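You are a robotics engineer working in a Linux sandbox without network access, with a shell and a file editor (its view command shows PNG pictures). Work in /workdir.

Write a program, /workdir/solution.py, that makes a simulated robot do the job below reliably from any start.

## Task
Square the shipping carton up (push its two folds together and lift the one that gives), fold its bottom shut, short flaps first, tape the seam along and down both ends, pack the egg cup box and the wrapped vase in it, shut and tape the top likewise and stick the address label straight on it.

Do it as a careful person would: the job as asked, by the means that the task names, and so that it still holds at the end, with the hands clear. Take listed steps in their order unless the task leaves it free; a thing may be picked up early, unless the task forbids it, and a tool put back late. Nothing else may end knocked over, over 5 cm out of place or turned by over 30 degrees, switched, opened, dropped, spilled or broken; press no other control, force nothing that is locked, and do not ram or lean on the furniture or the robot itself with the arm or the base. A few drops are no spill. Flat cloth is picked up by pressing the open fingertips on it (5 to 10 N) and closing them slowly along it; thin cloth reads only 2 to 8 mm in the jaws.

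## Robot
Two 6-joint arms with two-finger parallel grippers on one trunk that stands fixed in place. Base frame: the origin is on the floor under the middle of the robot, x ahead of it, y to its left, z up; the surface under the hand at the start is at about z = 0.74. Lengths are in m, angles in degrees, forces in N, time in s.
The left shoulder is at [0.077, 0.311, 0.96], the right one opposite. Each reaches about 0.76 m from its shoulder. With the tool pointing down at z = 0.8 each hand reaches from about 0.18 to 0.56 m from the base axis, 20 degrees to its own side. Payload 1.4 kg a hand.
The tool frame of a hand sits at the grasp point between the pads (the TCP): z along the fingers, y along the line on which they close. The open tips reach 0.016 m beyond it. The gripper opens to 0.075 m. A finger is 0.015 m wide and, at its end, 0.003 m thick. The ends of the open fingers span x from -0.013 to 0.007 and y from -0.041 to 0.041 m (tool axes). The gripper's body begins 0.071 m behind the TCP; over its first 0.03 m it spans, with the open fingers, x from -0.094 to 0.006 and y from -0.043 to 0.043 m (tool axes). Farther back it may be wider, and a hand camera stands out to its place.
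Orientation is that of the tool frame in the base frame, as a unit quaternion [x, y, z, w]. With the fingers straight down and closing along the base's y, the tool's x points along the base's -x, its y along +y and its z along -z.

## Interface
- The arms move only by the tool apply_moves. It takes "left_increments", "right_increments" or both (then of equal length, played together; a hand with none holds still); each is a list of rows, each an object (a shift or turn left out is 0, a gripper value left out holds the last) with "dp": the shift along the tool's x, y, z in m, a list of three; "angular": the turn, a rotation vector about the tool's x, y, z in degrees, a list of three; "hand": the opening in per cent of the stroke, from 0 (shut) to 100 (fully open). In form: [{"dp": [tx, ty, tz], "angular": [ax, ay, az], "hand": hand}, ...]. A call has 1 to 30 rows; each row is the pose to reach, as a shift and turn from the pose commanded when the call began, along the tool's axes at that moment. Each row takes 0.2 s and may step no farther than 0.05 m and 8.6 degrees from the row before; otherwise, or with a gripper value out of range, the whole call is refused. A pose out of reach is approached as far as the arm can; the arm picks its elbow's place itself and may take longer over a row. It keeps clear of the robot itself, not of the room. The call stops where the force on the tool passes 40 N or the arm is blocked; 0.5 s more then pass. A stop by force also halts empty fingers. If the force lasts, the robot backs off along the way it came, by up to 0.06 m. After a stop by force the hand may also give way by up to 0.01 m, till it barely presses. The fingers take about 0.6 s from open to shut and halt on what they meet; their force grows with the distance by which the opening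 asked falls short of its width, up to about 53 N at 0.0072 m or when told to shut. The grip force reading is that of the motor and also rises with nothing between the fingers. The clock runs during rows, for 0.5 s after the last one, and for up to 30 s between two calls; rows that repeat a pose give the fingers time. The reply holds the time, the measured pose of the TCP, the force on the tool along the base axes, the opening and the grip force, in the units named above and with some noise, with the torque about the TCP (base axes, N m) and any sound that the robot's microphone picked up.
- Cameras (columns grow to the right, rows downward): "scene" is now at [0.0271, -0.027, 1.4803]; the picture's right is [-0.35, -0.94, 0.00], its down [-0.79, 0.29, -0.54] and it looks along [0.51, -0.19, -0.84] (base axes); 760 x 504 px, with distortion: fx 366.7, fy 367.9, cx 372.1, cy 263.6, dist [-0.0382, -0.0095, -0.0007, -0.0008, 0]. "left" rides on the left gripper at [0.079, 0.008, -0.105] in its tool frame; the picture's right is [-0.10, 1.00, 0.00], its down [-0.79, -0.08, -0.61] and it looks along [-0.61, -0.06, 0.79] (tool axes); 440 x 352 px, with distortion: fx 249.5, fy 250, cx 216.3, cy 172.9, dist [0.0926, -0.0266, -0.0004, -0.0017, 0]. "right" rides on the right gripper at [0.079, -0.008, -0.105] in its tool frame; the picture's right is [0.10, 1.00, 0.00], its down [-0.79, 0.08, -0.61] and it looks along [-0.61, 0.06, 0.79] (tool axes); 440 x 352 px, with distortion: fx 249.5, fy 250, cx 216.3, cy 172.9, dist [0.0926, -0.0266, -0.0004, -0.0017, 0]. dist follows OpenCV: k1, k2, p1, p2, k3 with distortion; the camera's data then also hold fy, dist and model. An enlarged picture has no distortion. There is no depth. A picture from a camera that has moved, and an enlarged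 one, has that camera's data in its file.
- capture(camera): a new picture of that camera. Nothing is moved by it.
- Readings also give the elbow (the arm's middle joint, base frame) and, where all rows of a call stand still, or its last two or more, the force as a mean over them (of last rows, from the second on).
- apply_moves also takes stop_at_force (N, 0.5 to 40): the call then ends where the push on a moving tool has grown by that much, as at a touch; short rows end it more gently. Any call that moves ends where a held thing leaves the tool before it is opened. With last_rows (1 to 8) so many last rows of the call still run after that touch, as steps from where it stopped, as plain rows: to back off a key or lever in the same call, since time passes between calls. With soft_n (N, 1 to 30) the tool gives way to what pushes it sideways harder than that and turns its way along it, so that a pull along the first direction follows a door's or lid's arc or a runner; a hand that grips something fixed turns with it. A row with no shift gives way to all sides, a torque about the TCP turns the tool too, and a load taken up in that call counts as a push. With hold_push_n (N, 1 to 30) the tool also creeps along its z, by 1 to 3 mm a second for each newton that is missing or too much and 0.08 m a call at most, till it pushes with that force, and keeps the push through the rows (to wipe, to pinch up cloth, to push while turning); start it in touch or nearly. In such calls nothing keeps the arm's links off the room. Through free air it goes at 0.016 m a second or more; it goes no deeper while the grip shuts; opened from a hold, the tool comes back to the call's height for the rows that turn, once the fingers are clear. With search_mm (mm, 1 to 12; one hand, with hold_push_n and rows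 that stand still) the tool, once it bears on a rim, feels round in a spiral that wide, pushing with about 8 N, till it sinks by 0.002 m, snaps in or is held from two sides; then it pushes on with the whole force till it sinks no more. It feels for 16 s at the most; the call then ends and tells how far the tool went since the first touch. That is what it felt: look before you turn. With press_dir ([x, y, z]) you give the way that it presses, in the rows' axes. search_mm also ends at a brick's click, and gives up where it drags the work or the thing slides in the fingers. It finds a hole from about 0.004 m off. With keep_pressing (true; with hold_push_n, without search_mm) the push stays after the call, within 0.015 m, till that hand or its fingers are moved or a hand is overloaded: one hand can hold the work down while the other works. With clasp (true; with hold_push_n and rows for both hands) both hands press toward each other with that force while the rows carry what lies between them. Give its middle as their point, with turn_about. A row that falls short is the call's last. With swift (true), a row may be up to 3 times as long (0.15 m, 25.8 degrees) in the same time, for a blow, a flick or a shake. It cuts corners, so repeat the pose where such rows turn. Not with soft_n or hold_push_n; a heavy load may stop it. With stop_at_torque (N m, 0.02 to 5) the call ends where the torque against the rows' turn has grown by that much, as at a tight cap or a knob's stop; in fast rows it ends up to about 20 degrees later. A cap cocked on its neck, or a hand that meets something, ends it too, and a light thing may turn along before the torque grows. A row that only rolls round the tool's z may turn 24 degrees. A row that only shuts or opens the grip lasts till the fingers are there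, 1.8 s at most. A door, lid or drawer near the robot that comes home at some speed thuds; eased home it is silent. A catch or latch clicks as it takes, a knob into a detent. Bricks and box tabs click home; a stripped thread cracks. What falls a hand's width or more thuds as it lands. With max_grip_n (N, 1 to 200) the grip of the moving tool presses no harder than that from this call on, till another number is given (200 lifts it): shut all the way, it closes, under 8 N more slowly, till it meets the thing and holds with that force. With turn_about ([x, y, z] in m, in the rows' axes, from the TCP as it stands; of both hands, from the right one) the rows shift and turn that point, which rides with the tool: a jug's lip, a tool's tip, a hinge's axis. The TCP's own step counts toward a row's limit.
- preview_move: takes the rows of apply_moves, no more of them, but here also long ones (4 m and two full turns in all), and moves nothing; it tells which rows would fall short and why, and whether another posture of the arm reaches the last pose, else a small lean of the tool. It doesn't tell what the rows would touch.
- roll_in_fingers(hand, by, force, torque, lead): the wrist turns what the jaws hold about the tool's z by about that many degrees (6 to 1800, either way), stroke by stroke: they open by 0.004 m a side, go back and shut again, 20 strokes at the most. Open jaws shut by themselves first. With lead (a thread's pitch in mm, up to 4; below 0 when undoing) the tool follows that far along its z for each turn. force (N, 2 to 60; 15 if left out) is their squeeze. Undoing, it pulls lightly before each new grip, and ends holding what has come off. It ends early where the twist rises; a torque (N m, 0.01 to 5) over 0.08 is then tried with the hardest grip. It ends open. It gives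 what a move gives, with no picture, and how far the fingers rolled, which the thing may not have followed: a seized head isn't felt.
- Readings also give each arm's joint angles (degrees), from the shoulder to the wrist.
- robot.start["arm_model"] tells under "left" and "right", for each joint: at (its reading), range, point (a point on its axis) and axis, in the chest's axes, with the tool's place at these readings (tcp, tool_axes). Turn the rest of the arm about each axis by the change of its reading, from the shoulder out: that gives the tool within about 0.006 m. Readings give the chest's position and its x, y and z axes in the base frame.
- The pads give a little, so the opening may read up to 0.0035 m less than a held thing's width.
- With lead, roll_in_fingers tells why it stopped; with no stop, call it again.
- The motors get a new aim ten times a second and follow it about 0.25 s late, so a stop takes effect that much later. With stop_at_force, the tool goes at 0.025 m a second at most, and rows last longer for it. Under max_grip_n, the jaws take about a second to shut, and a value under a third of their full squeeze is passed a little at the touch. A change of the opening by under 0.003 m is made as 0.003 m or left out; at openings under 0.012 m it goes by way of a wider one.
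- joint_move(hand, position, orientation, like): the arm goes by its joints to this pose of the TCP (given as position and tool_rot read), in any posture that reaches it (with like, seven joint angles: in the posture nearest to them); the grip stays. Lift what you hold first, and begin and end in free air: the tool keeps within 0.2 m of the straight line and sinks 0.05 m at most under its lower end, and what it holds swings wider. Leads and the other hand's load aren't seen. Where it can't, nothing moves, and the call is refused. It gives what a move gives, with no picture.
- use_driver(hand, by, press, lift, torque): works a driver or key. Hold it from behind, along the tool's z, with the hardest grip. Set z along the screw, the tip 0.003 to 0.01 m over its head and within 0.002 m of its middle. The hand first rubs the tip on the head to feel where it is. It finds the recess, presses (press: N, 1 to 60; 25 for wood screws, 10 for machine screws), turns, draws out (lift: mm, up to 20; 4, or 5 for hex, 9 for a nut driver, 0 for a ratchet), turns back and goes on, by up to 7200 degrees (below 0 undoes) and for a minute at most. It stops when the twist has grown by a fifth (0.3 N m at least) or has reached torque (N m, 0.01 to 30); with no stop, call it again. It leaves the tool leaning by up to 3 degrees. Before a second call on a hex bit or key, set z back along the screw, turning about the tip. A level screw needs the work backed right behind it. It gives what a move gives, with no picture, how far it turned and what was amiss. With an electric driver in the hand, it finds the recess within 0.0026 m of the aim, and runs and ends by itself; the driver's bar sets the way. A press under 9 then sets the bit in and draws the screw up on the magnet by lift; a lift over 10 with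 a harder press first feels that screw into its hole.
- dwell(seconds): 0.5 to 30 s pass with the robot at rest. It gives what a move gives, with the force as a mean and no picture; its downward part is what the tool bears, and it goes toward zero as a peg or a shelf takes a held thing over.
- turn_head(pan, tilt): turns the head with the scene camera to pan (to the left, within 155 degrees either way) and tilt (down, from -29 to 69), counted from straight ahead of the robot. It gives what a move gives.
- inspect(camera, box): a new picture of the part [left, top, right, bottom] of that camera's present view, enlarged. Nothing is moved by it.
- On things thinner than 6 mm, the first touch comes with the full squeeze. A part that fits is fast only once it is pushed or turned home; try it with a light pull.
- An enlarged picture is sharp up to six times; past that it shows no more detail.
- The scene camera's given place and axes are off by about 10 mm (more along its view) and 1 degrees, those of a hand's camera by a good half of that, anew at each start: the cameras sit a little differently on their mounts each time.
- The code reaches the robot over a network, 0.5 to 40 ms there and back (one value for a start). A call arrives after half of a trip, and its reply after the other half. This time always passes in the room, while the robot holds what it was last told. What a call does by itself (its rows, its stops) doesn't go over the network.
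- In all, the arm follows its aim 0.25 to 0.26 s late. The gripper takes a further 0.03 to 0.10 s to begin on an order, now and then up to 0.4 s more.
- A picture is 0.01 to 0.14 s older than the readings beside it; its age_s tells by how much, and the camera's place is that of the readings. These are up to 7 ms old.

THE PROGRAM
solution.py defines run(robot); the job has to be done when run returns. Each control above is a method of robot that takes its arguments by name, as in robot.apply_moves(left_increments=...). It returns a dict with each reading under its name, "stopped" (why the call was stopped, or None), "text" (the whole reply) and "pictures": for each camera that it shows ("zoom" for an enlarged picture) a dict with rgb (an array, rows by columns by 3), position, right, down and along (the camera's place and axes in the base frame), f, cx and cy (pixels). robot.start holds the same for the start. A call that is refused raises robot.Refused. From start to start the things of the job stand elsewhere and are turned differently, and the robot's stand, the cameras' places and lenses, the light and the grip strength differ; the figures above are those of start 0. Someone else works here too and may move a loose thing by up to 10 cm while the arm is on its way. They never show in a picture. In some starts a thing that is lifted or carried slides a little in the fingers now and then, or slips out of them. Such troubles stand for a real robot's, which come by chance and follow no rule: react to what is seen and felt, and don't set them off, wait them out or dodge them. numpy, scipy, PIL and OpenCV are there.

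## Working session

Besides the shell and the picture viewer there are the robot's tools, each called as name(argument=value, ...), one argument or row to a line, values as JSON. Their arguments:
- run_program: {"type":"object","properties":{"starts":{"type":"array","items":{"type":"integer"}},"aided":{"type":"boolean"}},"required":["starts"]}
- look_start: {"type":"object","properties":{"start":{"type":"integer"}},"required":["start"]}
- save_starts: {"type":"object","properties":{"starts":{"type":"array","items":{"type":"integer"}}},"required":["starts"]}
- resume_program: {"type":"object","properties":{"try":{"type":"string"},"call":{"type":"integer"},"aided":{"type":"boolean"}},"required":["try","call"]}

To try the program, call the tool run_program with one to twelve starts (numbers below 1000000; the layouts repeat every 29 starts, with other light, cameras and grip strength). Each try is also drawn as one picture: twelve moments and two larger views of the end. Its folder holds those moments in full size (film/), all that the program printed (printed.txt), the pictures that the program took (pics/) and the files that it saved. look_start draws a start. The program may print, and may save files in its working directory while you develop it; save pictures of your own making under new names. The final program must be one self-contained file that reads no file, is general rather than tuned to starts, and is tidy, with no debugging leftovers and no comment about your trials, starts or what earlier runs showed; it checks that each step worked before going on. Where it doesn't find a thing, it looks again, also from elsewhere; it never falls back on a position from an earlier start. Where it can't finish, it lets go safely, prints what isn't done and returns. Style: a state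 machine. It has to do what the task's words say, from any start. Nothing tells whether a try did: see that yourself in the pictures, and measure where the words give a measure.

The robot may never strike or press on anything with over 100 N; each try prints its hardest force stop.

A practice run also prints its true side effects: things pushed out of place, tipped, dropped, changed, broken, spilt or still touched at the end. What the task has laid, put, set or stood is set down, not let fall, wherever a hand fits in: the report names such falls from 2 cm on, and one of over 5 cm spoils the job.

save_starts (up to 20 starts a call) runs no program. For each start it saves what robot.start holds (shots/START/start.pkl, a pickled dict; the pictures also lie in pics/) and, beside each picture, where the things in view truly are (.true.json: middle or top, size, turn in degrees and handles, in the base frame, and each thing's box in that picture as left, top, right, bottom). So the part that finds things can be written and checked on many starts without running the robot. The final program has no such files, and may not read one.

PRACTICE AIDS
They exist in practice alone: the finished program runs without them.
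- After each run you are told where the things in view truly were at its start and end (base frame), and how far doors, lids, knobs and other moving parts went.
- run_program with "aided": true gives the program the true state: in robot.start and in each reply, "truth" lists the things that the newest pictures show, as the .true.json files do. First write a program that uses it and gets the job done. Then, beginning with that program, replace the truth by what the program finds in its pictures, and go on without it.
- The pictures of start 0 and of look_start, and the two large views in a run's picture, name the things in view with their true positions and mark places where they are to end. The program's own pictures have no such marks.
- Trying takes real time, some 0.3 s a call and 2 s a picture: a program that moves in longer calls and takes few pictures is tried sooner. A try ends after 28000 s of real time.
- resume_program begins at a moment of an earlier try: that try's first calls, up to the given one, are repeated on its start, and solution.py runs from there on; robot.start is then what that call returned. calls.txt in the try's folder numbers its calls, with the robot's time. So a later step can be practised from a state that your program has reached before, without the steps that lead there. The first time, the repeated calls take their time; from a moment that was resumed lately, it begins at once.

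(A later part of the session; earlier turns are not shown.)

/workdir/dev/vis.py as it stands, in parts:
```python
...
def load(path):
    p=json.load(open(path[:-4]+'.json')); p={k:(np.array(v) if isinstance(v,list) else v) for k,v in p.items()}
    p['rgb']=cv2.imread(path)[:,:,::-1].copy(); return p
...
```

```bash
cd /workdir; cat dev/src/45_things.py dev/src/48_eyes.py; grep -n "def pack" -A48 dev/steps2.py
```

```text
# ------------------------------------------------------------------------ the things of the job

LONG, SHORT, HEIGHT, FLAP, CARD = 0.2, 0.14, 0.106, 0.07, 0.0037


def cuboid(centre, axes, size, chamfer=0.0):
    signs = np.array(list(itertools.product((-1, 1), repeat=3)))
    halves = np.asarray(size) / 2 - chamfer * (1 - np.eye(3))
    return centre + np.vstack([signs * half for half in halves]) @ axes.T


class Placed:
    """Something on the table: a point of it, its yaw and its level axes ex and ey."""

    def __init__(self, x, y, yaw):
        self.point, self.yaw = np.array([x, y, TABLE]), yaw
        self.ex, self.ey = heading(yaw), heading(yaw + 90)

    def at(self, along=0.0, across=0.0, up=0.0):
        return self.point + along * self.ex + across * self.ey + up * Z

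    def toward(self, other, part):
        """The place this part of the way to another one."""
        point = self.point + part * (other.point - self.point)
        return Placed(*point[:2], self.yaw + part * wrap(other.yaw - self.yaw))

    def near(self, other, shift, turn):
        return norm(other.point - self.point) < shift and abs(wrap(other.yaw - self.yaw)) < turn


class Tube(Placed):
    """The carton lying on its front wall, flat or opened by `angle`.

    Its point is the middle of the fold that stays on the table; ex runs over the front wall to
    the other fold and the bottom flaps lie toward -ey.
    """

    def __init__(self, x, y, yaw, angle=2):
        super().__init__(x, y, yaw)
        self.angle = angle
        self.centre = self.at((LONG + SHORT * cos(angle)) / 2)

    def shape(self):
        side = cos(self.angle) * self.ex + sin(self.angle) * Z
        fold, walls, flaps = self.at(up=CARD), [], []
        for way, length in ((self.ex, LONG), (side, SHORT), (-self.ex, LONG), (-side, SHORT)):
            outer = fold + CARD * np.cross(self.ey, way)
            for part, more, half in ((walls, 0.002, HEIGHT / 2), (flaps, -0.002, HEIGHT / 2 + FLAP)):
                part += [outer + along * way + across * self.ey
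                         for along in (-more, length + more) for across in (-half, half)]
            fold = fold + length * way
        return [walls, flaps]


class Box(Placed):
    """The standing carton, with its long walls along ex and its front wall toward -ey.

    `high` is the height of the upper hinges.  The upper flaps (short at -ex and +ex, long at -ey
    and +ey) are folded in by `flaps`, and the short walls are out of square by `skew`.
    """

    ON_FLAPS, ON_BOTTOM = 0.179, 0.110

    def __init__(self, x, y, yaw, high, skew=0.0, flaps=(0, 0, 0, 0)):
        super().__init__(x, y, yaw)
        self.high, self.skew, self.flaps = high, skew, tuple(flaps)

    def changed(self, place=None, flaps=None):
        place = place or self
        return Box(*place.point[:2], place.yaw, self.high, self.skew, flaps or self.flaps)

    def shape(self):
        along, across = (LONG / 2 + 0.002) * self.ex, (SHORT / 2 + 0.002) * heading(self.yaw + 90 + self.skew)
        parts = [[self.at(up=up) + a * along + b * across
                  for up in (0, self.high) for a in (-1, 1) for b in (-1, 1)]]
        hinges = ((-along, across), (along, across), (-across, along), (across, along))
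        for (out, half), angle in zip(hinges, self.flaps):
            way = cos(angle) * Z - sin(angle) * unit(out)
            parts.append([self.at(up=self.high) + out + end * 0.97 * half + r * way
                          for end in (-1, 1) for r in (0, FLAP)])
        return parts


Ware = collections.namedtuple("Ware", "name colour size chamfer")
EGG_BOX = Ware("egg cup box", PINK, (0.1, 0.054, 0.046), 0.0)
VASE = Ware("wrapped vase", MINT, (0.125, 0.046, 0.044), 0.007)


class Item(Placed):
    """One of the wares, lying with its length along ex."""

    def __init__(self, ware, x, y, yaw, floor=0.0):
        super().__init__(x, y, yaw)
        self.ware, self.centre = ware, self.at(up=floor + ware.size[2] / 2)

    def shape(self):
        return [cuboid(self.centre, rot(Z, self.yaw), self.ware.size, self.ware.chamfer)]


class Label(Placed):
    """The address label, its red band toward ex; it bends in three strips."""

    LENGTH, WIDTH, STRIP, ON_FEEDER = 0.114, 0.076, 0.038, 0.075

    def __init__(self, x, y, yaw, high=ON_FEEDER):
        super().__init__(x, y, yaw)
        self.centre = self.at(up=high)

    def shape(self):
        return [cuboid(self.centre, rot(Z, self.yaw), (self.LENGTH, self.WIDTH, 0))]

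    def feeder_corners(self):
        return cuboid(self.at(0.026), rot(Z, self.yaw), (0.118, 0.12, 0))


class Gun(Placed):
    """The tape gun lying on its side; its point is under the roll and its handle runs along ex."""

    RADIUS, MIDDLE, TOP = 0.055, 0.029, 0.054
    ROLLER = np.array([-0.106, 0.061, 0])
    HUB = np.array([0.038 * heading(a) + 0.025 * Z for a in range(0, 360, 20)])
    HANDLE = cuboid(np.array([0.129, 0.026, 0]), np.eye(3), (0.118, 0.02, 0.032), 0.002)

    @classmethod
    def red_parts(cls, origin, axes):
        return [origin + part @ axes.T for part in (cls.HUB, cls.HANDLE)]

    def __init__(self, x, y, yaw):
        super().__init__(x, y, yaw)
        self.centre = self.at(0.035, 0.009)

    def shape(self):
        return self.red_parts(self.at(up=self.MIDDLE), rot(Z, self.yaw))


class HeldGun:
    """The tape gun in the tool's axes: how far out its roll is, how deep it sits, how it has swung."""

    OUT = 0.095

    def __init__(self, out=OUT, deep=0.0, swing=0.0):
        self.values, self.swing = (out, deep, swing), rot(Y, swing)
        self.origin, self.axes = deep * Z + self.swing @ (out, -0.024, 0), self.swing @ np.diag([-1, 1, -1])
        self.roller = self.origin + self.axes @ Gun.ROLLER

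    def shape(self, arm):
        return Gun.red_parts(arm.at(self.origin), arm.axes @ self.axes)


# ------------------------------------------------------------------------------ finding things

class Eyes:
    """Takes pictures and finds the things of the job in them."""

    TILT = 57
    PANS = (0, 20, -20)

    def __init__(self, rig):
        self.rig, self.pan, self.backdrop = rig, None, None
        self.lenses = {name: (shot["f"], shot["cx"], shot["cy"], *shot["rgb"].shape[1::-1])
                       for name, shot in rig.robot.start["pictures"].items()}
        self.mounts, self.greys = {name: np.zeros(6) for name in self.lenses}, {}

    def picture(self, arm=None, box=None):
        camera = arm.name if arm else "scene"
        box = box or [0, 0, *self.lenses[camera][3:]]
        shot = self.rig.call("inspect", camera=camera, box=box)["pictures"]["zoom"]
        if camera not in self.greys:
            self.greys[camera] = table_grey(shot["rgb"])
        picture = Picture(shot, self.greys[camera], arm)
        picture.place(self.mounts[camera])
        if not arm:
            picture.hide(link for arm in self.rig.arms for link in arm.links())
        return picture

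    def overview(self, pan=0):
        if pan != self.pan:
            self.rig.call("turn_head", pan=pan, tilt=self.TILT)
        picture = self.picture()
        self.pan, self.head = pan, picture.given
        return picture

    def look(self, point, size):
        """An enlarged picture from the head, `size` wide at the point."""
        f, cx, cy, width, height = self.lenses["scene"]
        x, y, z = (point - self.head[0]) @ self.head[1]
        half = min(size * f / z / width, 1) * np.array([width, height]) / 2
        middle = np.clip([cx + f * x / z, cy + f * y / z], half, [width, height] - half)
        return self.picture(box=[int(value) for value in (*(middle - half), *(middle + half))])

    def search(self, name, guesses, measure):
        """Try the guesses that an overview gives, turning the head if none of them holds."""
        for pan in self.PANS:
            for guess in itertools.islice(guesses(self.overview(pan)), 3):
                found = measure(guess)
                if found:
                    if pan:
                        self.overview()
                    return found
        self.overview()
        raise Trouble(f"the {name} is not to be seen")

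    @staticmethod
    def patches(picture, mask, high, length, width):
        """The patches on the table that are of about this size, the likeliest first."""
        def misfit(blob):
            return abs(np.log(max(blob.length, 1e-3) / length)) + abs(np.log(max(blob.width, 1e-3) / width))

        return sorted((blob for blob in picture.blobs(mask, TABLE + high)
                       if 0.1 < blob.centre[0] < 1 and abs(blob.centre[1]) < 0.8 and misfit(blob) < 1),
                      key=misfit)

    # The carton

    def card(self, picture):
        score = picture.coloured(BROWN)
        if self.backdrop and not picture.arm:
            score[picture.borrow(*self.backdrop)] = 0
        return score

    def note_backdrop(self, flat):
        """Remember what else is brown, so that it is not taken for the carton."""
        picture = self.overview()
        other = (picture.coloured(BROWN) > 0) > cv2.dilate(picture.outline(flat.shape()), disc(4))
        self.backdrop = picture.matrix, cv2.dilate(other.astype(np.uint8), disc(3))

    def measure_tube(self, guess, free=True):
        picture = self.look(guess.centre + 0.04 * Z, 0.7)
        score, fits = self.card(picture), []
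        for angle in (guess.angle, 2, 45, 85) if free else (guess.angle,):
            fits.append(picture.fit(score, lambda *values: Tube(*values).shape(),
                                    (*guess.point[:2], guess.yaw, angle), (0.03, 0.03, 10, 15 if free else 0.1)))
        fit = max(fits, key=lambda fit: fit.fill - fit.spill)
        if fit.fill < 0.9 or fit.spill > 0.15:
            return None
        tube = Tube(*fit.values)
        return tube if free else self.right_way_round(picture, tube)

    @staticmethod
    def right_way_round(picture, flat):
        """The slits between the flaps of a flat carton show which fold is which."""
        def slit(along):
            across = np.r_[np.linspace(-0.11, -0.065, 12), np.linspace(0.065, 0.11, 12)]
            values = picture.sample(picture.value, np.array(
                [[flat.at(along + step, side, 0.011) for side in across]
                 for step in np.linspace(-0.01, 0.01, 21)]))
            return np.mean(1 - values.min(0) / np.median(values, axis=0))

        if slit(SHORT) > slit(LONG):
            return flat
        return Tube(*flat.at(LONG + SHORT)[:2], wrap(flat.yaw + 180))

    def find_flat(self):
        def guesses(picture):
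            for blob in self.patches(picture, self.card(picture) > 0, 0.007, 0.345, 0.25):
                yield Tube(*(blob.centre - 0.17 * heading(blob.yaw))[:2], blob.yaw)

        return self.search("flat carton", guesses, lambda guess: self.measure_tube(guess, free=False))

    def find_tube(self, guess):
        """The lying carton, however far it is open."""
        def guesses(picture):
            for blob in self.patches(picture, self.card(picture) > 0, 0.05, 0.33, 0.3):
                yield Tube(*(guess.point + blob.centre - guess.centre)[:2], guess.yaw, guess.angle)

        return self.measure_tube(guess) or self.search("carton", guesses, self.measure_tube)

    def measure_box(self, guess):
        def box(x, y, yaw, skew, *flaps):
            return Box(x, y, yaw, guess.high, skew, flaps)

        picture = self.look(guess.at(up=0.11), 0.62)
        score = self.card(picture)
        fit = picture.fit(score, lambda *values: box(*values, guess.skew, *guess.flaps).shape(),
                          (*guess.point[:2], guess.yaw), (0.03, 0.03, 15))
        fit = picture.fit(score, lambda *values: box(*values).shape(),
                          (*fit.values, guess.skew, *guess.flaps), (0.006, 0.006, 4, 3, 14, 14, 14, 14))
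        return box(*fit.values) if fit.fill > 0.85 and fit.spill < 0.15 else None

    def find_box(self, guess):
        def guesses(picture):
            for blob in self.patches(picture, self.card(picture) > 0, guess.high / 2, 0.26, 0.22)[:1]:
                for turn in (0, 45, -45):
                    yield Box(*blob.centre[:2], guess.yaw + turn, guess.high, guess.skew, guess.flaps)

        return self.measure_box(guess) or self.search("standing carton", guesses, self.measure_box)

    # The wares, the label and the tape gun

    @staticmethod
    def wrapping(picture, ware):
        score = picture.coloured(ware.colour)
        if ware == VASE:
            score[picture.coloured(BROWN) > -0.5] = 0
        return score

    def item_guesses(self, picture, ware):
        mask = cv2.morphologyEx((self.wrapping(picture, ware) > 0).astype(np.uint8), cv2.MORPH_OPEN, disc(2))
        if ware == VASE:
            reach = 0.028 * picture.scale(picture.on_plane(np.array(picture.shape[::-1]) / 2, TABLE))
            band = (picture.coloured(BROWN) > -0.5) & (cv2.dilate(mask, disc(reach)) > 0)
            mask = cv2.morphologyEx(mask | band, cv2.MORPH_CLOSE, disc(2))
        for blob in self.patches(picture, mask, 0.025, ware.size[0] + 0.01, ware.size[1] + 0.015):
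            yield Item(ware, *blob.centre[:2], blob.yaw)

    def measure_item(self, guess, picture=None):
        ware = guess.ware
        picture = picture or self.look(guess.centre, 0.35)
        score = self.wrapping(picture, ware)
        fit = max((picture.fit(score, lambda *values: Item(ware, *values).shape(),
                               (*guess.point[:2], guess.yaw + turn), (0.015, 0.015, 20), prior=3)
                   for turn in (0, 60, -60)), key=lambda fit: fit.fill - fit.spill)
        return Item(ware, *fit.values) if fit.fill > 0.72 and fit.spill < 0.2 else None

    def find_item(self, ware):
        return self.search(ware.name, lambda picture: self.item_guesses(picture, ware), self.measure_item)

    def item_under(self, arm, guess):
        """The item as the camera of a hand above it sees it, or None."""
        picture = self.picture(arm)
        for guess in itertools.chain([guess], self.item_guesses(picture, guess.ware)):
            found = self.measure_item(guess, picture)
            if found:
                return found
        return None

    def shows_inside(self, arm, ware, box):
        """Whether the camera of a hand above the open carton sees this ware in it."""
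        picture = self.picture(arm)
        inside = picture.outline([cuboid(box.at(up=0.025), rot(Z, box.yaw), (LONG, SHORT, 0.05))])
        area = (inside * (self.wrapping(picture, ware) > 0)).sum() / picture.scale(box.at(up=0.04)) ** 2
        print("inside", area / ware.size[0] / ware.size[1])
        return area > 0.2 * ware.size[0] * ware.size[1]

    @staticmethod
    def paper(picture, point):
        score = np.maximum(picture.white(), picture.coloured(RED))
        return cv2.morphologyEx(score, cv2.MORPH_CLOSE, disc(0.007 * picture.scale(point)))

    def measure_label(self, guess):
        picture, high = self.look(guess.centre, 0.3), guess.centre[2] - TABLE
        fit = picture.fit(self.paper(picture, guess.centre), lambda *values: Label(*values, high).shape(),
                          (*guess.point[:2], guess.yaw), (0.015, 0.015, 10), prior=3)
        if fit.fill < 0.88 or fit.spill > 0.2:
            return None
        label = Label(*fit.values, high)
        near, far = picture.sample(picture.coloured(RED), np.array(
            [[label.at(along, across, high) for across in np.linspace(-0.032, 0.032, 17)]
             for along in (-0.05, 0.05)])).mean(1)
        return label if far > near else Label(*label.point[:2], wrap(label.yaw + 180), high)

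    def find_label(self):
        def guesses(picture):
            mask = self.paper(picture, np.array([0.45, 0, TABLE])) > 0
            for blob in self.patches(picture, mask, Label.ON_FEEDER, Label.LENGTH, Label.WIDTH):
                yield Label(*blob.centre[:2], blob.yaw)

        return self.search("label", guesses, self.measure_label)

    def measure_gun(self, guess, picture=None):
        picture = picture or self.look(guess.at(0.05, 0, 0.04), 0.5)
        fit = picture.fit(picture.coloured(RED), lambda *values: Gun(*values).shape(),
                          (*guess.point[:2], guess.yaw), (0.015, 0.015, 8), prior=3)
        return Gun(*fit.values) if fit.fill > 0.8 and fit.spill < 0.25 else None

    def find_gun(self):
        def guesses(picture):
            score = picture.coloured(RED)
            for hub in self.patches(picture, score > 0, Gun.MIDDLE + 0.025, 0.076, 0.076):
                yield max((Gun(*hub.centre[:2], yaw) for yaw in range(-180, 180, 6)),
                          key=lambda gun: (score * picture.outline(gun.shape())).sum())

        return self.search("tape gun", guesses, self.measure_gun)

    def gun_in_hand(self, arm, guess):
        """How the hand holds the tape gun, or None if it is not seen there."""
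        picture = self.look(arm.at(guess.origin / 2), 0.45)
        fit = picture.fit(picture.coloured(RED), lambda *values: HeldGun(*values).shape(arm),
                          guess.values, (0.015, 0.005, 6), prior=10)
        return HeldGun(*fit.values) if fit.fill > 0.4 and fit.spill < 0.25 else None


class Calibration:
    """Works out how the cameras sit on their mounts and how far the arms are off their readings.

    It uses the rim of the flat carton as all three cameras see it, and the shut fingertips.
    """

    SPREADS = np.r_[0.01, 0.01, 0.015, 1, 1, 1, 0.03, 0.03, 5,
                    np.tile([0.005, 0.005, 0.007, 0.6, 0.6, 0.6,
                             0.2, 0.3, 0.5, 3, 2, 2.5, 0.003, 0.003, 0.0015], 2)]
    # Points on the rim of the upper face (along, across, up), and the way out from each.
    RIM, OUT = np.array(
        [[(along, side * 0.123, 0.0074 + min(along, SHORT) * sin(2)), side * Y]
         for side in (-1, 1) for along in np.linspace(0.02, 0.32, 10)]
        + [[(0.17 + side * (0.172 if abs(across) < 0.05 else 0.168), across, 0.01 + side * 0.0025), side * X]
           for side in (-1, 1) for across in (-0.11, -0.09, -0.07, -0.03, 0, 0.03, 0.07, 0.09, 0.11)]
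    ).transpose(1, 0, 2)

    def __init__(self, eyes, flat):
        self.eyes, self.guess, self.views, self.rims, self.tips = eyes, flat, [], [], []

    def add_carton(self, picture):
        card = self.eyes.card(picture)
        face = (card > 0) & (picture.outline(self.guess.shape()) > 0)
        if face.any():
            lit = ramp(10 * picture.value / np.median(picture.value[face]) - 7.5)
            self.views.append((picture, np.where(picture.hidden, 0, np.minimum(card, lit))))

    def add_tip(self, picture, arm):
        offset = finger_offset(picture, arm)
        if offset is not None:
            self.tips.append((picture, arm, arm.reading, picture.project(arm.at(TIP)) + offset))

    def trace(self, picture, score, reach):
        """Which points of the rim show within this reach of their place, and at which pixels."""
        axes, steps = rot(Z, self.flat.yaw), np.arange(-reach, reach, 0.0005)
        lines = self.flat.point + (self.RIM[:, None] + steps[:, None] * self.OUT[:, None]) @ axes.T
        found = {}
        for index, profile in enumerate(picture.sample(score, lines)):
            edge = np.argmax(np.cumsum(profile))
            if (12 <= edge < len(steps) - 12 and profile[edge - 12:edge - 5].min() > 0.5
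                    and profile[edge + 6:edge + 13].max() < -0.5):
                found[index] = picture.project(lines[index, edge:edge + 2].mean(0))
        return picture, list(found), np.reshape(list(found.values()), (-1, 2))

    def apply(self, steps):
        """Set these errors, and give how far the sightings are then off, in millimetres."""
        values, mounts = steps * self.SPREADS, self.eyes.mounts
        mounts["scene"] = values[:6]
        for arm, own in zip(self.eyes.rig.arms, values[9:].reshape(2, -1)):
            mounts[arm.name] = own[:6]
            arm.calibrate(own[6:12], own[12:])
        for picture in {sighting[0] for sighting in self.views + self.tips}:
            picture.place(mounts[picture.arm.name if picture.arm else "scene"])
        self.flat = Tube(*(values[6:9] + (*self.guess.point[:2], self.guess.yaw)))
        misses = [[]]
        for picture, indices, pixels in self.rims:
            seen = picture.on_plane(pixels, TABLE + self.RIM[indices, 2:]) - self.flat.point
            misses.append(((seen @ rot(Z, self.flat.yaw) - self.RIM[indices]) * self.OUT[indices]).sum(1))
        for picture, arm, reading, pixel in self.tips:
            position, axes = arm.true_pose(reading)
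            tip = position + axes @ TIP
            misses.append((picture.project(tip) - pixel) / picture.scale(tip))
        return 1000 * np.concatenate(misses)

    def solve(self):
        """Apply the errors that fit best; False, with none applied, if the sightings disagree."""
        def residuals(steps):
            misses = self.apply(steps)
            return np.r_[misses / (1 + (misses / 2) ** 2) ** 0.3, steps]

        steps = none = np.zeros(len(self.SPREADS))
        self.apply(steps)
        for reach in (0.06, 0.02, 0.012):
            self.rims = [self.trace(picture, score, reach) for picture, score in self.views]
            steps = least_squares(residuals, steps, diff_step=1e-4, ftol=1e-4).x
            misses = np.abs(self.apply(steps))
        good = (sum(len(indices) > 12 for _, indices, _ in self.rims) >= 3 and len(self.tips) >= 4
                and np.percentile(misses, 80) < 3)
        if not good:
            self.apply(none)
        return good


28:def pack(b,name,side,lean=11,lam=0):
29-    L=b.L; c,ex,ey,top,yaw=pose(b); t=b.truth[name]; p=np.array(t['centre']); wide=t['size'][1]; high=t['size'][2]
30-    a=(t['yaw']+90-20)%180-90+20; M=aim(a,90-lam); up=0.008; p=p+0.015*heading(a)
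31-    L.bias*=0; b.fly(L,p+0.1*Z,M,100); b.go(L,p+0.05*Z); b.settle(L); b.go(L,p+up*Z,speed=0.08); b.settle(L); b.jaws(L,0,max_grip_n=20); b.show(L)
32-    L.weight=1; b.go(L,p+0.08*Z); b.fly(L,[0.38,0.38,0.98],aim(yaw,90-lam)); M=rot(ex,side*lean)@aim(yaw,90-lam)
33-    q=c+(0.004+0.088*sin(lam))*ex+side*(0.064-wide/2-0.008)*ey+(0.009+high/2+up+0.005)*Z; z=M[:,2]
34-    b.fly(L,q+0.195*Z-side*0.022*ey,M); b.settle(L); b.snap('over',c+0.15*Z,0.45); b.hsnap('over','left')
35-    b.track({L:Goal(q+0.14*Z-side*0.012*ey)},{L:Goal(q+0.08*Z-side*0.004*ey)},speed=0.08); b.settle(L); b.show(L); b.snap('in',c+0.1*Z,0.45)
36-    b.go(L,q+0.02*Z,speed=0.04); b.settle(L); b.go(L,q,speed=0.03); b.show(L); b.snap('low',c+0.1*Z,0.45); print(b.tr(name))
37-    L.weight=0; b.jaws(L,(L.width+0.012)/0.075*100,max_grip_n=200); b.go(L,q+0.06*Z-side*0.006*ey,speed=0.06); b.go(L,q+0.19*Z-side*0.02*ey,speed=0.1); park(b,L)
38-    b.snap('packed',c+0.1*Z,0.45); print(b.tr(name),pose(b)[0],pose(b)[4],b.angles())
39-def gun_back(b,dbg=False):
40-    R=b.R; p,M=b.mem['gun_home']; R.bias*=0; v=unit(M[:,2]*[1,1,0])
41-    b.fly(R,[0.45,-0.3,1.08],gun_pose(30,0)); b.fly(R,p+0.14*Z-0.07*v,M); b.settle(R); b.go(R,p+0.085*Z-0.04*v,speed=0.06); b.settle(R)
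42-    b.go(R,p+0.062*Z-0.04*v,speed=0.03); b.show(R); R.weight=0; R.bias*=0; b.go(R,push=1*Z); b.jaws(R,0,max_grip_n=6); b.show(R)
43-    b.go(R,p+0.03*Z-0.015*v,push=0.5*Z,speed=0.03); b.show(R); b.go(R,p,speed=0.03); b.show(R); leave_handle(b,v); park(b,R)
44-    b.snap('home',p,0.5); print(b.tr('red tape gun'))
45-def leave_handle(b,v):
46-    R=b.R; p=R.aimed(lower(0.04))
47-    b.move(*[{R:Goal(p+0.002*Z,grip=w/0.075*100,at=lower(w))} for w in(0.045,0.055,0.065,0.075)],speed=0.03,max_grip_n=200)
48-    b.go(R,R.wp-0.025*v+0.008*Z,speed=0.08); b.go(R,R.wp-0.04*v+0.07*Z); b.go(R,R.wp-0.1*v+0.1*Z)
49-def tape(b):
50-    L,R=b.L,b.R; b.mem['box']=c,ex,ey,top,yaw=pose(b); R.bias*=0
51-    b.snap('gun',[0.55,-0.4,0.75],0.5); fetch_gun(b); b.fly(R,[0.5,-0.25,1.05],gun_pose(40,0)); b.settle(R); b.snap('gun',R.p+0.04*Y-0.1*Z,0.5)
52-    if not getattr(b,'dry',0): b.mem['roller'],b.mem['u']=roller_in_hand(b)[:2]; assert b.mem['u'][2]<0.1
53-    print(b.mem['roller'],b.mem['u'])
54-    hold(b,-0.05,aim(yaw,50),60); b.save('gun')
55-    rep=taping_report(b); quiet=lambda t:None
56-    tape_start(b,quiet); rep('half'); tape_end(b,quiet); rep('held'); tape_down(b,quiet); rep('down'); cut(b,rep); gun_back(b)
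57-    b.snap('taped',c+0.05*Z,0.4)
58-def lower(w): return np.array([0,-w/2,0.016])
59-def handle_grasp(o,u,v,at,g,lam):
60-    "where the lower fingertip goes under the handle, and the tool's axes"
61-    M=frame(cos(lam)*(v*sin(g)-Z*cos(g))+sin(lam)*u,x=-u); p=o+at*u+(0.016+0.014*sin(g))*v
62-    p[2]=TABLE+0.013-0.014*cos(g)+0.008*abs(sin(lam))
63-    return p,M
64-def take_handle(b,p,M,v,force):
65-    R=b.R; wide=lower(0.075); R.bias*=0
66-    b.fly(R,p-0.07*v+0.085*Z,M,100,at=wide); b.go(R,p-0.03*v+0.02*Z,at=wide,speed=0.1); b.settle(R)
67-    b.track(*[{R:Goal(p-d*v+z*Z,at=wide)} for d,z in((0.022,0.004),(0.01,0.001),(0,0))],speed=0.04,tries=2,tol=0.003); b.show(R)
68-    b.move(*[{R:Goal(p,grip=w/0.075*100,at=lower(w),push=-3*Z)} for w in(0.066,0.057,0.048,0.042)],speed=0.02); b.show(R)
69-    b.jaws(R,0,max_grip_n=force); b.show(R)
70-def best_grasp(b,leans,most):
71-    R=b.R; o,u,v=gun_frame(b)
72-    for g in leans:
73-        for lam in sorted(range(-most,most+1,10),key=abs):
74-            p,M=handle_grasp(o,u,v,0.095,g,lam); q=R.ik(p-M@lower(0.075),M)
75-            if q is not None and q[2]>30 and R.margin(p-M@lower(0.075),M)>5: print('grasp',g,lam); return p,M,v
76-def nudge_gun(b,by=0.05):
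```

```bash
cd /workdir; ls runs 2>/dev/null | tail -5; ls | head -40; cat dev/exp.py; cat dev/cfg.json
```

```text
110_start0
111_start0
112_start0
113_start0
114_start0
dev
pics
runs
shots
solution.py
start0
tmp
"dev driver: checkpoints, trace, snapshots"
import sys, time, glob, traceback, json
import prog
from prog import *
from harness import *
CFG=json.load(open('/workdir/dev/cfg.json'))
def short(T):
    o=[]; g=lambda n:T.get('shipping carton '+n)
    for n,t in sorted(T.items()):
        if 'now' in t and ('left wall' in n or 'flap' in n and abs(t['now'])>4): o.append(''.join(w[0] for w in n.split()[2:4])+'=%d'%t['now'])
    t=T.get('shipping carton')
    if t: o.append('front %s %d/%d'%(np.round(t['centre'],3).tolist(),t['yaw'],t['tilt']))
    return ' '.join(o)
def true_box(T):
    l,r=(np.array(T[f'shipping carton {s} wall']['centre']) for s in('left','right')); return (l+r)/2,yaw_of(r-l)
def run(robot):
    px=Proxy(robot); job=None; tr=open('trace.txt','w',buffering=1); T=px.truth
    if robot.start.get('time_s',0)>0:
        key=(robot.start['time_s'],list(robot.start['left_position']))
        for f in sorted(glob.glob('/workdir/runs/*/ck*.state'),key=lambda f:(round(abs(float(f[:-6].split('_')[-1])-key[0]),1),-int(f[14:17])))[:6]:
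            try: k,n,t,j=pickle.load(open(f,'rb'))
            except Exception: continue
            print(f[14:],key[0],np.subtract(k[1],key[1]))
            if np.allclose(k[1],key[1],atol=3e-3) and abs(k[0]-key[0])<3: job=j; px.n=n; T.update(t); job.rig.robot=px; break
        assert job
    else: job=Job(px)
    rig,eyes=job.rig,job.eyes
    fresh=Job(px)
    for o,f in ((job,fresh),(rig,fresh.rig),(eyes,fresh.eyes),*zip(rig.arms,fresh.rig.arms)):
        for k,v in vars(f).items(): vars(o).setdefault(k,v)
    def snap(name,P=None,size=0.6):
        if P is None: P=np.array([0.43,0.04,0.85])
        if eyes.pan is None: return
        old=px.last; Eyes.look(eyes,P,size); cv2.imwrite(f's{px.n:03d}_{name}.png',px.last['pictures']['zoom']['rgb'][:,:,::-1])
    move=Rig.move
    def traced(self,*legs,**k):
        fr=[f for f in traceback.extract_stack()[:-1] if f.filename.endswith(('prog.py','<string>'))]; fr=[f for f in fr if f.filename=='<string>' or f.lineno>Path.row.__code__.co_firstlineno+20] or fr
        try: move(self,*legs,**k)
        finally:
            f=fr[-1]; s=f'{px.n} {f.name}:{f.lineno}'
            for a in rig.arms:
                gs=[leg[a] for leg in legs if a in leg]
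                if gs:
                    at=gs[-1].at; s+=f" | {a.name[0]} {np.round(a.at(at),3).tolist()} d{np.round(-a.lag(at)*1000).astype(int).tolist()} r{angle_between(a.axes,a.wanted[1]):.0f} F{np.round(px.last.get(a.name+'_ft_force',0)).astype(int).tolist()} w{a.width*1000:.1f}"
            s=s.replace(', ',',')+(' ~'+px.last['heard'] if px.last.get('heard') else '')
            if f.name in CFG['snap']:
                c=CFG['snap'][f.name]; a=[a for a in rig.arms if any(a in leg for leg in legs)][-1]
                snap(f'{f.name[:8]}{f.lineno}',a.position if c[0]=='hand' else np.array(c[0]),c[1]); s+=' :: '+short(T)+''.join(f" {n[:5]} {np.round(T[n]['centre'],3).tolist()} {T[n]['yaw']:.0f}/{T[n]['tilt']}" for n in c[2:] if n in T)
            print(s,file=tr)
    Rig.move=traced
    def watch(name,show):
        f=getattr(Eyes,name)
        def g(self,*a,**k):
            r=f(self,*a,**k)
            try: s=show(r) if r is not None else None
            except KeyError: s=''
            print(px.n,name,r is not None and hasattr(r,'point') and (np.round(r.point[:2],3).tolist(),round(r.yaw)),s,file=tr); return r
        setattr(Eyes,name,g)
    def err(n,p,yaw,per=360): t=T[n]; return f"err {((p-t['centre'])[:2]*1000).round().tolist()} {wrap(yaw-t['yaw'],per):.1f}"
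    for n in('find_flat','find_tube'): watch(n,lambda r:f'angle {r.angle:.0f} '+err('shipping carton',r.at(0.1),r.yaw)+' '+short(T))
    for n in('find_item','item_under'): watch(n,lambda r:r.ware.name+' '+err(r.ware.name,r.point,r.yaw,180))
    watch('find_label',lambda r:err('address label',r.point,r.yaw-90)); watch('find_gun',lambda r:err('red tape gun',r.at(0.035,0.009),r.yaw+180))
    watch('find_box',lambda r:f'skew {r.skew:.0f} flaps {np.round(r.flaps).tolist()} '+(f"err {((r.point-true_box(T)[0])[:2]*1000).round().tolist()} {wrap(r.yaw-true_box(T)[1],180):.1f} "+short(T) if T else ''))
    def true_held():
        t=T['red tape gun']; a=rig.right; h,c=(a.axes.T@(np.array(p)-a.position) for p in(t['handles'][0],t['centre'])); d=c-h
        sw=atan2(-d[2],d[0]); l=rot(Y,sw).T@h; return f"true out {l[0]+0.129:.3f} deep {h[2]+(l[0])*sin(sw):.3f} swing {sw:.0f}"
    watch('gun_in_hand',lambda r:str(np.round(r.values,3))+true_held())
    watch('measure_gun',lambda r:'')
    watch('measure_label',lambda r:err('address label',r.point,r.yaw-90))
    if CFG.get('script'):
        env=dict(globals(),**locals())
        try: exec(open('/workdir/dev/'+CFG['script']).read(),env)
        except Exception: print(''.join(traceback.format_exc().splitlines(True)[-7:]))
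        return
    t0=time.time(); line=''
    try:
      while job.state is not State.DONE and job.tries()<CFG.get('visits',Job.VISITS)+(2 if job.state.name in('CLEAR','TAKE_GUN','SQUARE') else 0):
        name=job.state.name+('' if job.bottom_up else '2')
        if name==CFG.get('stop') and line: break
        if line or not px.n:
          if px.n:
            rig.wait(0.5); rig.robot=None
            pickle.dump(((px.last['time_s'],list(px.last['left_position'])),px.n,T,job),open(f"ck{px.n:03d}_{name}_{px.last['time_s']:.1f}.state",'wb')); rig.robot=px
        print('==',name,px.n,file=tr); line+=f' {name}@{px.n}'
        job.step()
        if CFG.get('film'): snap(name,None,0.7)
    finally:
        print(line,'->',job.state.name,px.n,f'{time.time()-t0:.0f}s',short(T))
        if CFG.get("away",0): px.turn_head(pan=150,tilt=-20); px.capture(camera='scene')
{"snap":{"lay_in":[[0.44,0.14,0.85],0.4,"wrapped vase","egg cup box"]},"visits":2,"film":1,"away":0}
```

```bash
cd /workdir; cat runs/114_start0/trace.txt | cut -c1-260 | head -40; ls runs/114_start0/s4*
```

```text
== PACK2 411
412 find_box ([0.442, 0.138], 13) skew 2 flaps [1.0, -1.0, -1.0, -1.0] err [-1.0, -2.0] -1.1 bb=90 fb=90 lb=89 lw=87 rb=89 front [0.464, 0.07, 0.795] -166/90
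413 take_hold:1245 | l [0.387,0.467,0.851] d[-3,-1,-4] r1 F[-3,-1,0] w74.8
414 take_hold:1246 | l [0.388,0.466,0.869] d[1,1,-2] r1 F[-1,0,-1] w74.8
415 item_under ([0.414, 0.49], 40) wrapped vase err [-1.0, 3.0] -0.7
416 take_hold:1258 | l [0.417,0.489,0.8] d[0,-3,3] r1 F[-1,-2,1] w74.8
417 take_hold:1259 | l [0.418,0.492,0.817] d[4,3,4] r1 F[-1,-1,1] w74.8
418 take_hold:1259 | l [0.415,0.49,0.812] d[1,1,-1] r0 F[0,-1,0] w74.8
419 take_hold:1260 | l [0.422,0.498,0.752] d[-4,-1,-2] r1 F[-1,-1,0] w74.8
420 take_hold:1263 | l [0.426,0.5,0.753] d[0,1,-1] r0 F[-1,-1,0] w59.8
421 take_hold:1265 | l [0.423,0.498,0.769] d[0,1,-1] r0 F[-3,-1,1] w45.9
422 lift:1273 | l [0.414,0.491,0.874] d[-1,1,-4] r0 F[-1,0,-2] w45.9
423 lay_in:1317 | l [0.382,0.381,0.98] d[2,1,0] r1 F[1,0,-1] w45.9 :: bb=90 fb=90 lb=89 lw=87 rb=89 front [0.464, 0.07, 0.795] -166/90 wrapp [0.368, 0.377, 0.973] 15/0 egg c [0.313, 0.583, 0.763] 41/0
425 lay_in:1324 | l [0.463,0.128,0.974] d[-4,1,-3] r1 F[-3,0,-3] w45.9 :: bb=90 fb=90 lb=89 lw=87 rb=89 front [0.464, 0.07, 0.795] -166/90 wrapp [0.451, 0.123, 0.967] 13/10 egg c [0.313, 0.583, 0.763] 41/0
427 lay_in:1325 | l [0.464,0.126,0.976] d[-3,-1,-1] r1 F[-3,0,-2] w45.9 :: bb=90 fb=90 lb=89 lw=87 rb=89 front [0.464, 0.07, 0.795] -166/90 wrapp [0.452, 0.122, 0.969] 14/10 egg c [0.313, 0.583, 0.763] 41/0
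429 lay_in:1327 | l [0.471,0.121,0.923] d[4,1,1] r0 F[0,0,-1] w45.9 :: bb=90 fb=90 lb=89 lw=87 rb=89 front [0.464, 0.07, 0.795] -166/90 wrapp [0.462, 0.12, 0.915] 14/10 egg c [0.313, 0.583, 0.763] 41/0
431 lay_in:1327 | l [0.467,0.117,0.861] d[-2,3,-1] r0 F[0,0,0] w45.9 :: bb=90 fb=90 lb=89 lw=87 rb=89 front [0.464, 0.07, 0.795] -166/90 wrapp [0.458, 0.116, 0.854] 14/10 egg c [0.313, 0.583, 0.763] 41/0
433 lay_in:1328 | l [0.47,0.115,0.862] d[1,1,0] r1 F[-3,2,-2] w45.9 :: bb=90 fb=90 lb=89 lw=87 rb=89 front [0.464, 0.07, 0.795] -166/90 wrapp [0.46, 0.114, 0.854] 14/11 egg c [0.313, 0.583, 0.763] 41/0
435 lay_in:1329 | l [0.47,0.109,0.81] d[0,-2,3] r1 F[0,0,1] w45.9 :: bb=90 fb=90 lb=89 lw=87 rb=89 rt=-6 front [0.46, 0.067, 0.795] -167/90 wrapp [0.462, 0.107, 0.803] 15/11 egg c [0.313, 0.583, 0.763] 41/0
437 lay_in:1330 | l [0.469,0.109,0.786] d[-1,-1,4] r1 F[2,0,6] w45.9 :: bb=90 fb=90 lb=89 lw=87 rb=89 rt=-11 front [0.46, 0.066, 0.795] -168/90 wrapp [0.461, 0.107, 0.779] 15/10 egg c [0.313, 0.583, 0.763] 41/0
439 lay_in:1334 | l [0.468,0.109,0.784] d[-2,-1,2] r1 F[1,2,6] w57.7 :: bb=90 fb=90 lb=89 lw=87 rb=89 rt=-11 front [0.458, 0.062, 0.795] -169/90 wrapp [0.461, 0.105, 0.769] 14/0 egg c [0.313, 0.583, 0.763] 41/0
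441 lay_in:1335 | l [0.467,0.113,0.829] d[-3,1,-13] r2 F[0,-1,-3] w57.8 :: bb=90 fb=90 lb=89 lt=-4 lw=87 rb=89 rt=-10 front [0.455, 0.064, 0.837] -169/89 wrapp [0.457, 0.108, 0.812] 14/1 egg c [0.313, 0.583, 0.763] 41/0
443 lay_in:1336 | l [0.467,0.125,0.967] d[1,-2,-10] r1 F[0,1,-3] w57.8 :: bb=90 fb=90 lb=89 lt=-4 lw=87 rb=89 rt=-10 front [0.453, 0.074, 0.975] -170/90 wrapp [0.456, 0.117, 0.95] 13/0 egg c [0.313, 0.583, 0.763] 41/0
446 recover:2063 | l [0.464,0.125,0.966] d[-3,0,-1] r1 F[-1,0,-1] w57.8 | r [0.329,-0.363,0.998] d[0,0,0] r0 F[1,0,0] w0.0
447 recover:2069 | l [0.464,0.125,0.966] d[-3,0,-1] r1 F[0,0,-1] w72.8 ~thud
448 recover:2069 | l [0.464,0.126,1.003] d[2,0,-3] r0 F[-1,0,-1] w72.8
449 recover:2069 | r [0.319,-0.365,1.035] d[2,-1,1] r1 F[2,1,0] w0.0
450 recover:2069 | l [0.327,0.359,1.001] d[-3,-1,1] r2 F[1,-1,2] w72.8 | r [0.329,-0.359,0.997] d[-1,1,-3] r1 F[0,0,1] w0.0
== PACK2 452
453 find_box ([0.458, 0.117], 10) skew 3 flaps [1.0, -2.0, -2.0, -1.0] err [-2.0, -2.0] -1.2 bb=90 fb=90 lb=89 lw=87 rb=89 front [0.477, 0.049, 0.795] -169/90
454 seek:1227 | l [0.208,0.559,0.996] d[-2,-1,-4] r1 F[0,-2,-1] w72.8
456 find_item ([0.523, 0.125], 14) wrapped vase err [58.0, 18.0] -2.4
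457 take_hold:1245 | l [0.493,0.118,0.859] d[2,0,4] r1 F[-2,2,0] w72.8
458 take_hold:1246 | l [0.488,0.117,0.874] d[0,0,4] r0 F[-3,2,1] w72.7
459 take_hold:1246 | l [0.488,0.117,0.874] d[1,0,3] r0 F[-1,2,3] w72.7
460 take_hold:1246 | l [0.487,0.118,0.866] d[0,1,-4] r1 F[0,1,2] w72.7
461 item_under False None
462 recover:2063 | l [0.487,0.118,0.867] d[0,0,0] r0 F[0,0,1] w72.7 | r [0.329,-0.36,0.996] d[-1,-1,0] r0 F[0,0,0] w0.0
463 recover:2069 | l [0.487,0.118,0.867] d[0,0,1] r0 F[-2,1,0] w72.7
464 recover:2069 | l [0.482,0.117,0.901] d[0,1,-5] r0 F[0,0,-1] w72.8
runs/114_start0/s424_lay_in1317.png
runs/114_start0/s426_lay_in1324.png
runs/114_start0/s428_lay_in1325.png
runs/114_start0/s430_lay_in1327.png
runs/114_start0/s432_lay_in1327.png
runs/114_start0/s434_lay_in1328.png
runs/114_start0/s436_lay_in1329.png
runs/114_start0/s438_lay_in1330.png
runs/114_start0/s440_lay_in1334.png
runs/114_start0/s442_lay_in1335.png
runs/114_start0/s444_lay_in1336.png
runs/114_start0/s451_PACK2.png
runs/114_start0/s467_PACK2.png
```

```bash
cd /workdir; python3 dev/mont.py tmp/c.png 3 520 runs/114_start0/s42[68]*.png runs/114_start0/s43[2468]*.png runs/114_start0/s44[024]*.png; cat dev/mont.py | head -20; python3 - <<'E'
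import json
t=json.load(open('/workdir/shots/0/scene.true.json')) if False else None
import glob
print(glob.glob('/workdir/shots/0/*'))
E
```

```text
import sys,cv2,numpy as np
# usage: mont.py out cols width files...
out,cols,w=sys.argv[1],int(sys.argv[2]),int(sys.argv[3])
ims=[]
for f in sys.argv[4:]:
    im=cv2.imread(f); h=int(im.shape[0]*w/im.shape[1]); im=cv2.resize(im,(w,h),interpolation=cv2.INTER_AREA if w<im.shape[1] else cv2.INTER_CUBIC)
    cv2.putText(im,f.split('/')[-1][:-4],(4,14),0,0.5,(0,255,255),1); ims.append(im)
H=max(i.shape[0] for i in ims)
ims=[cv2.copyMakeBorder(i,0,H-i.shape[0],0,0,0) for i in ims]
while len(ims)%cols: ims.append(np.zeros_like(ims[0]))
cv2.imwrite(out,np.vstack([np.hstack(ims[i:i+cols]) for i in range(0,len(ims),cols)]))
['/workdir/shots/0/start.pkl', '/workdir/shots/0/pics']
```

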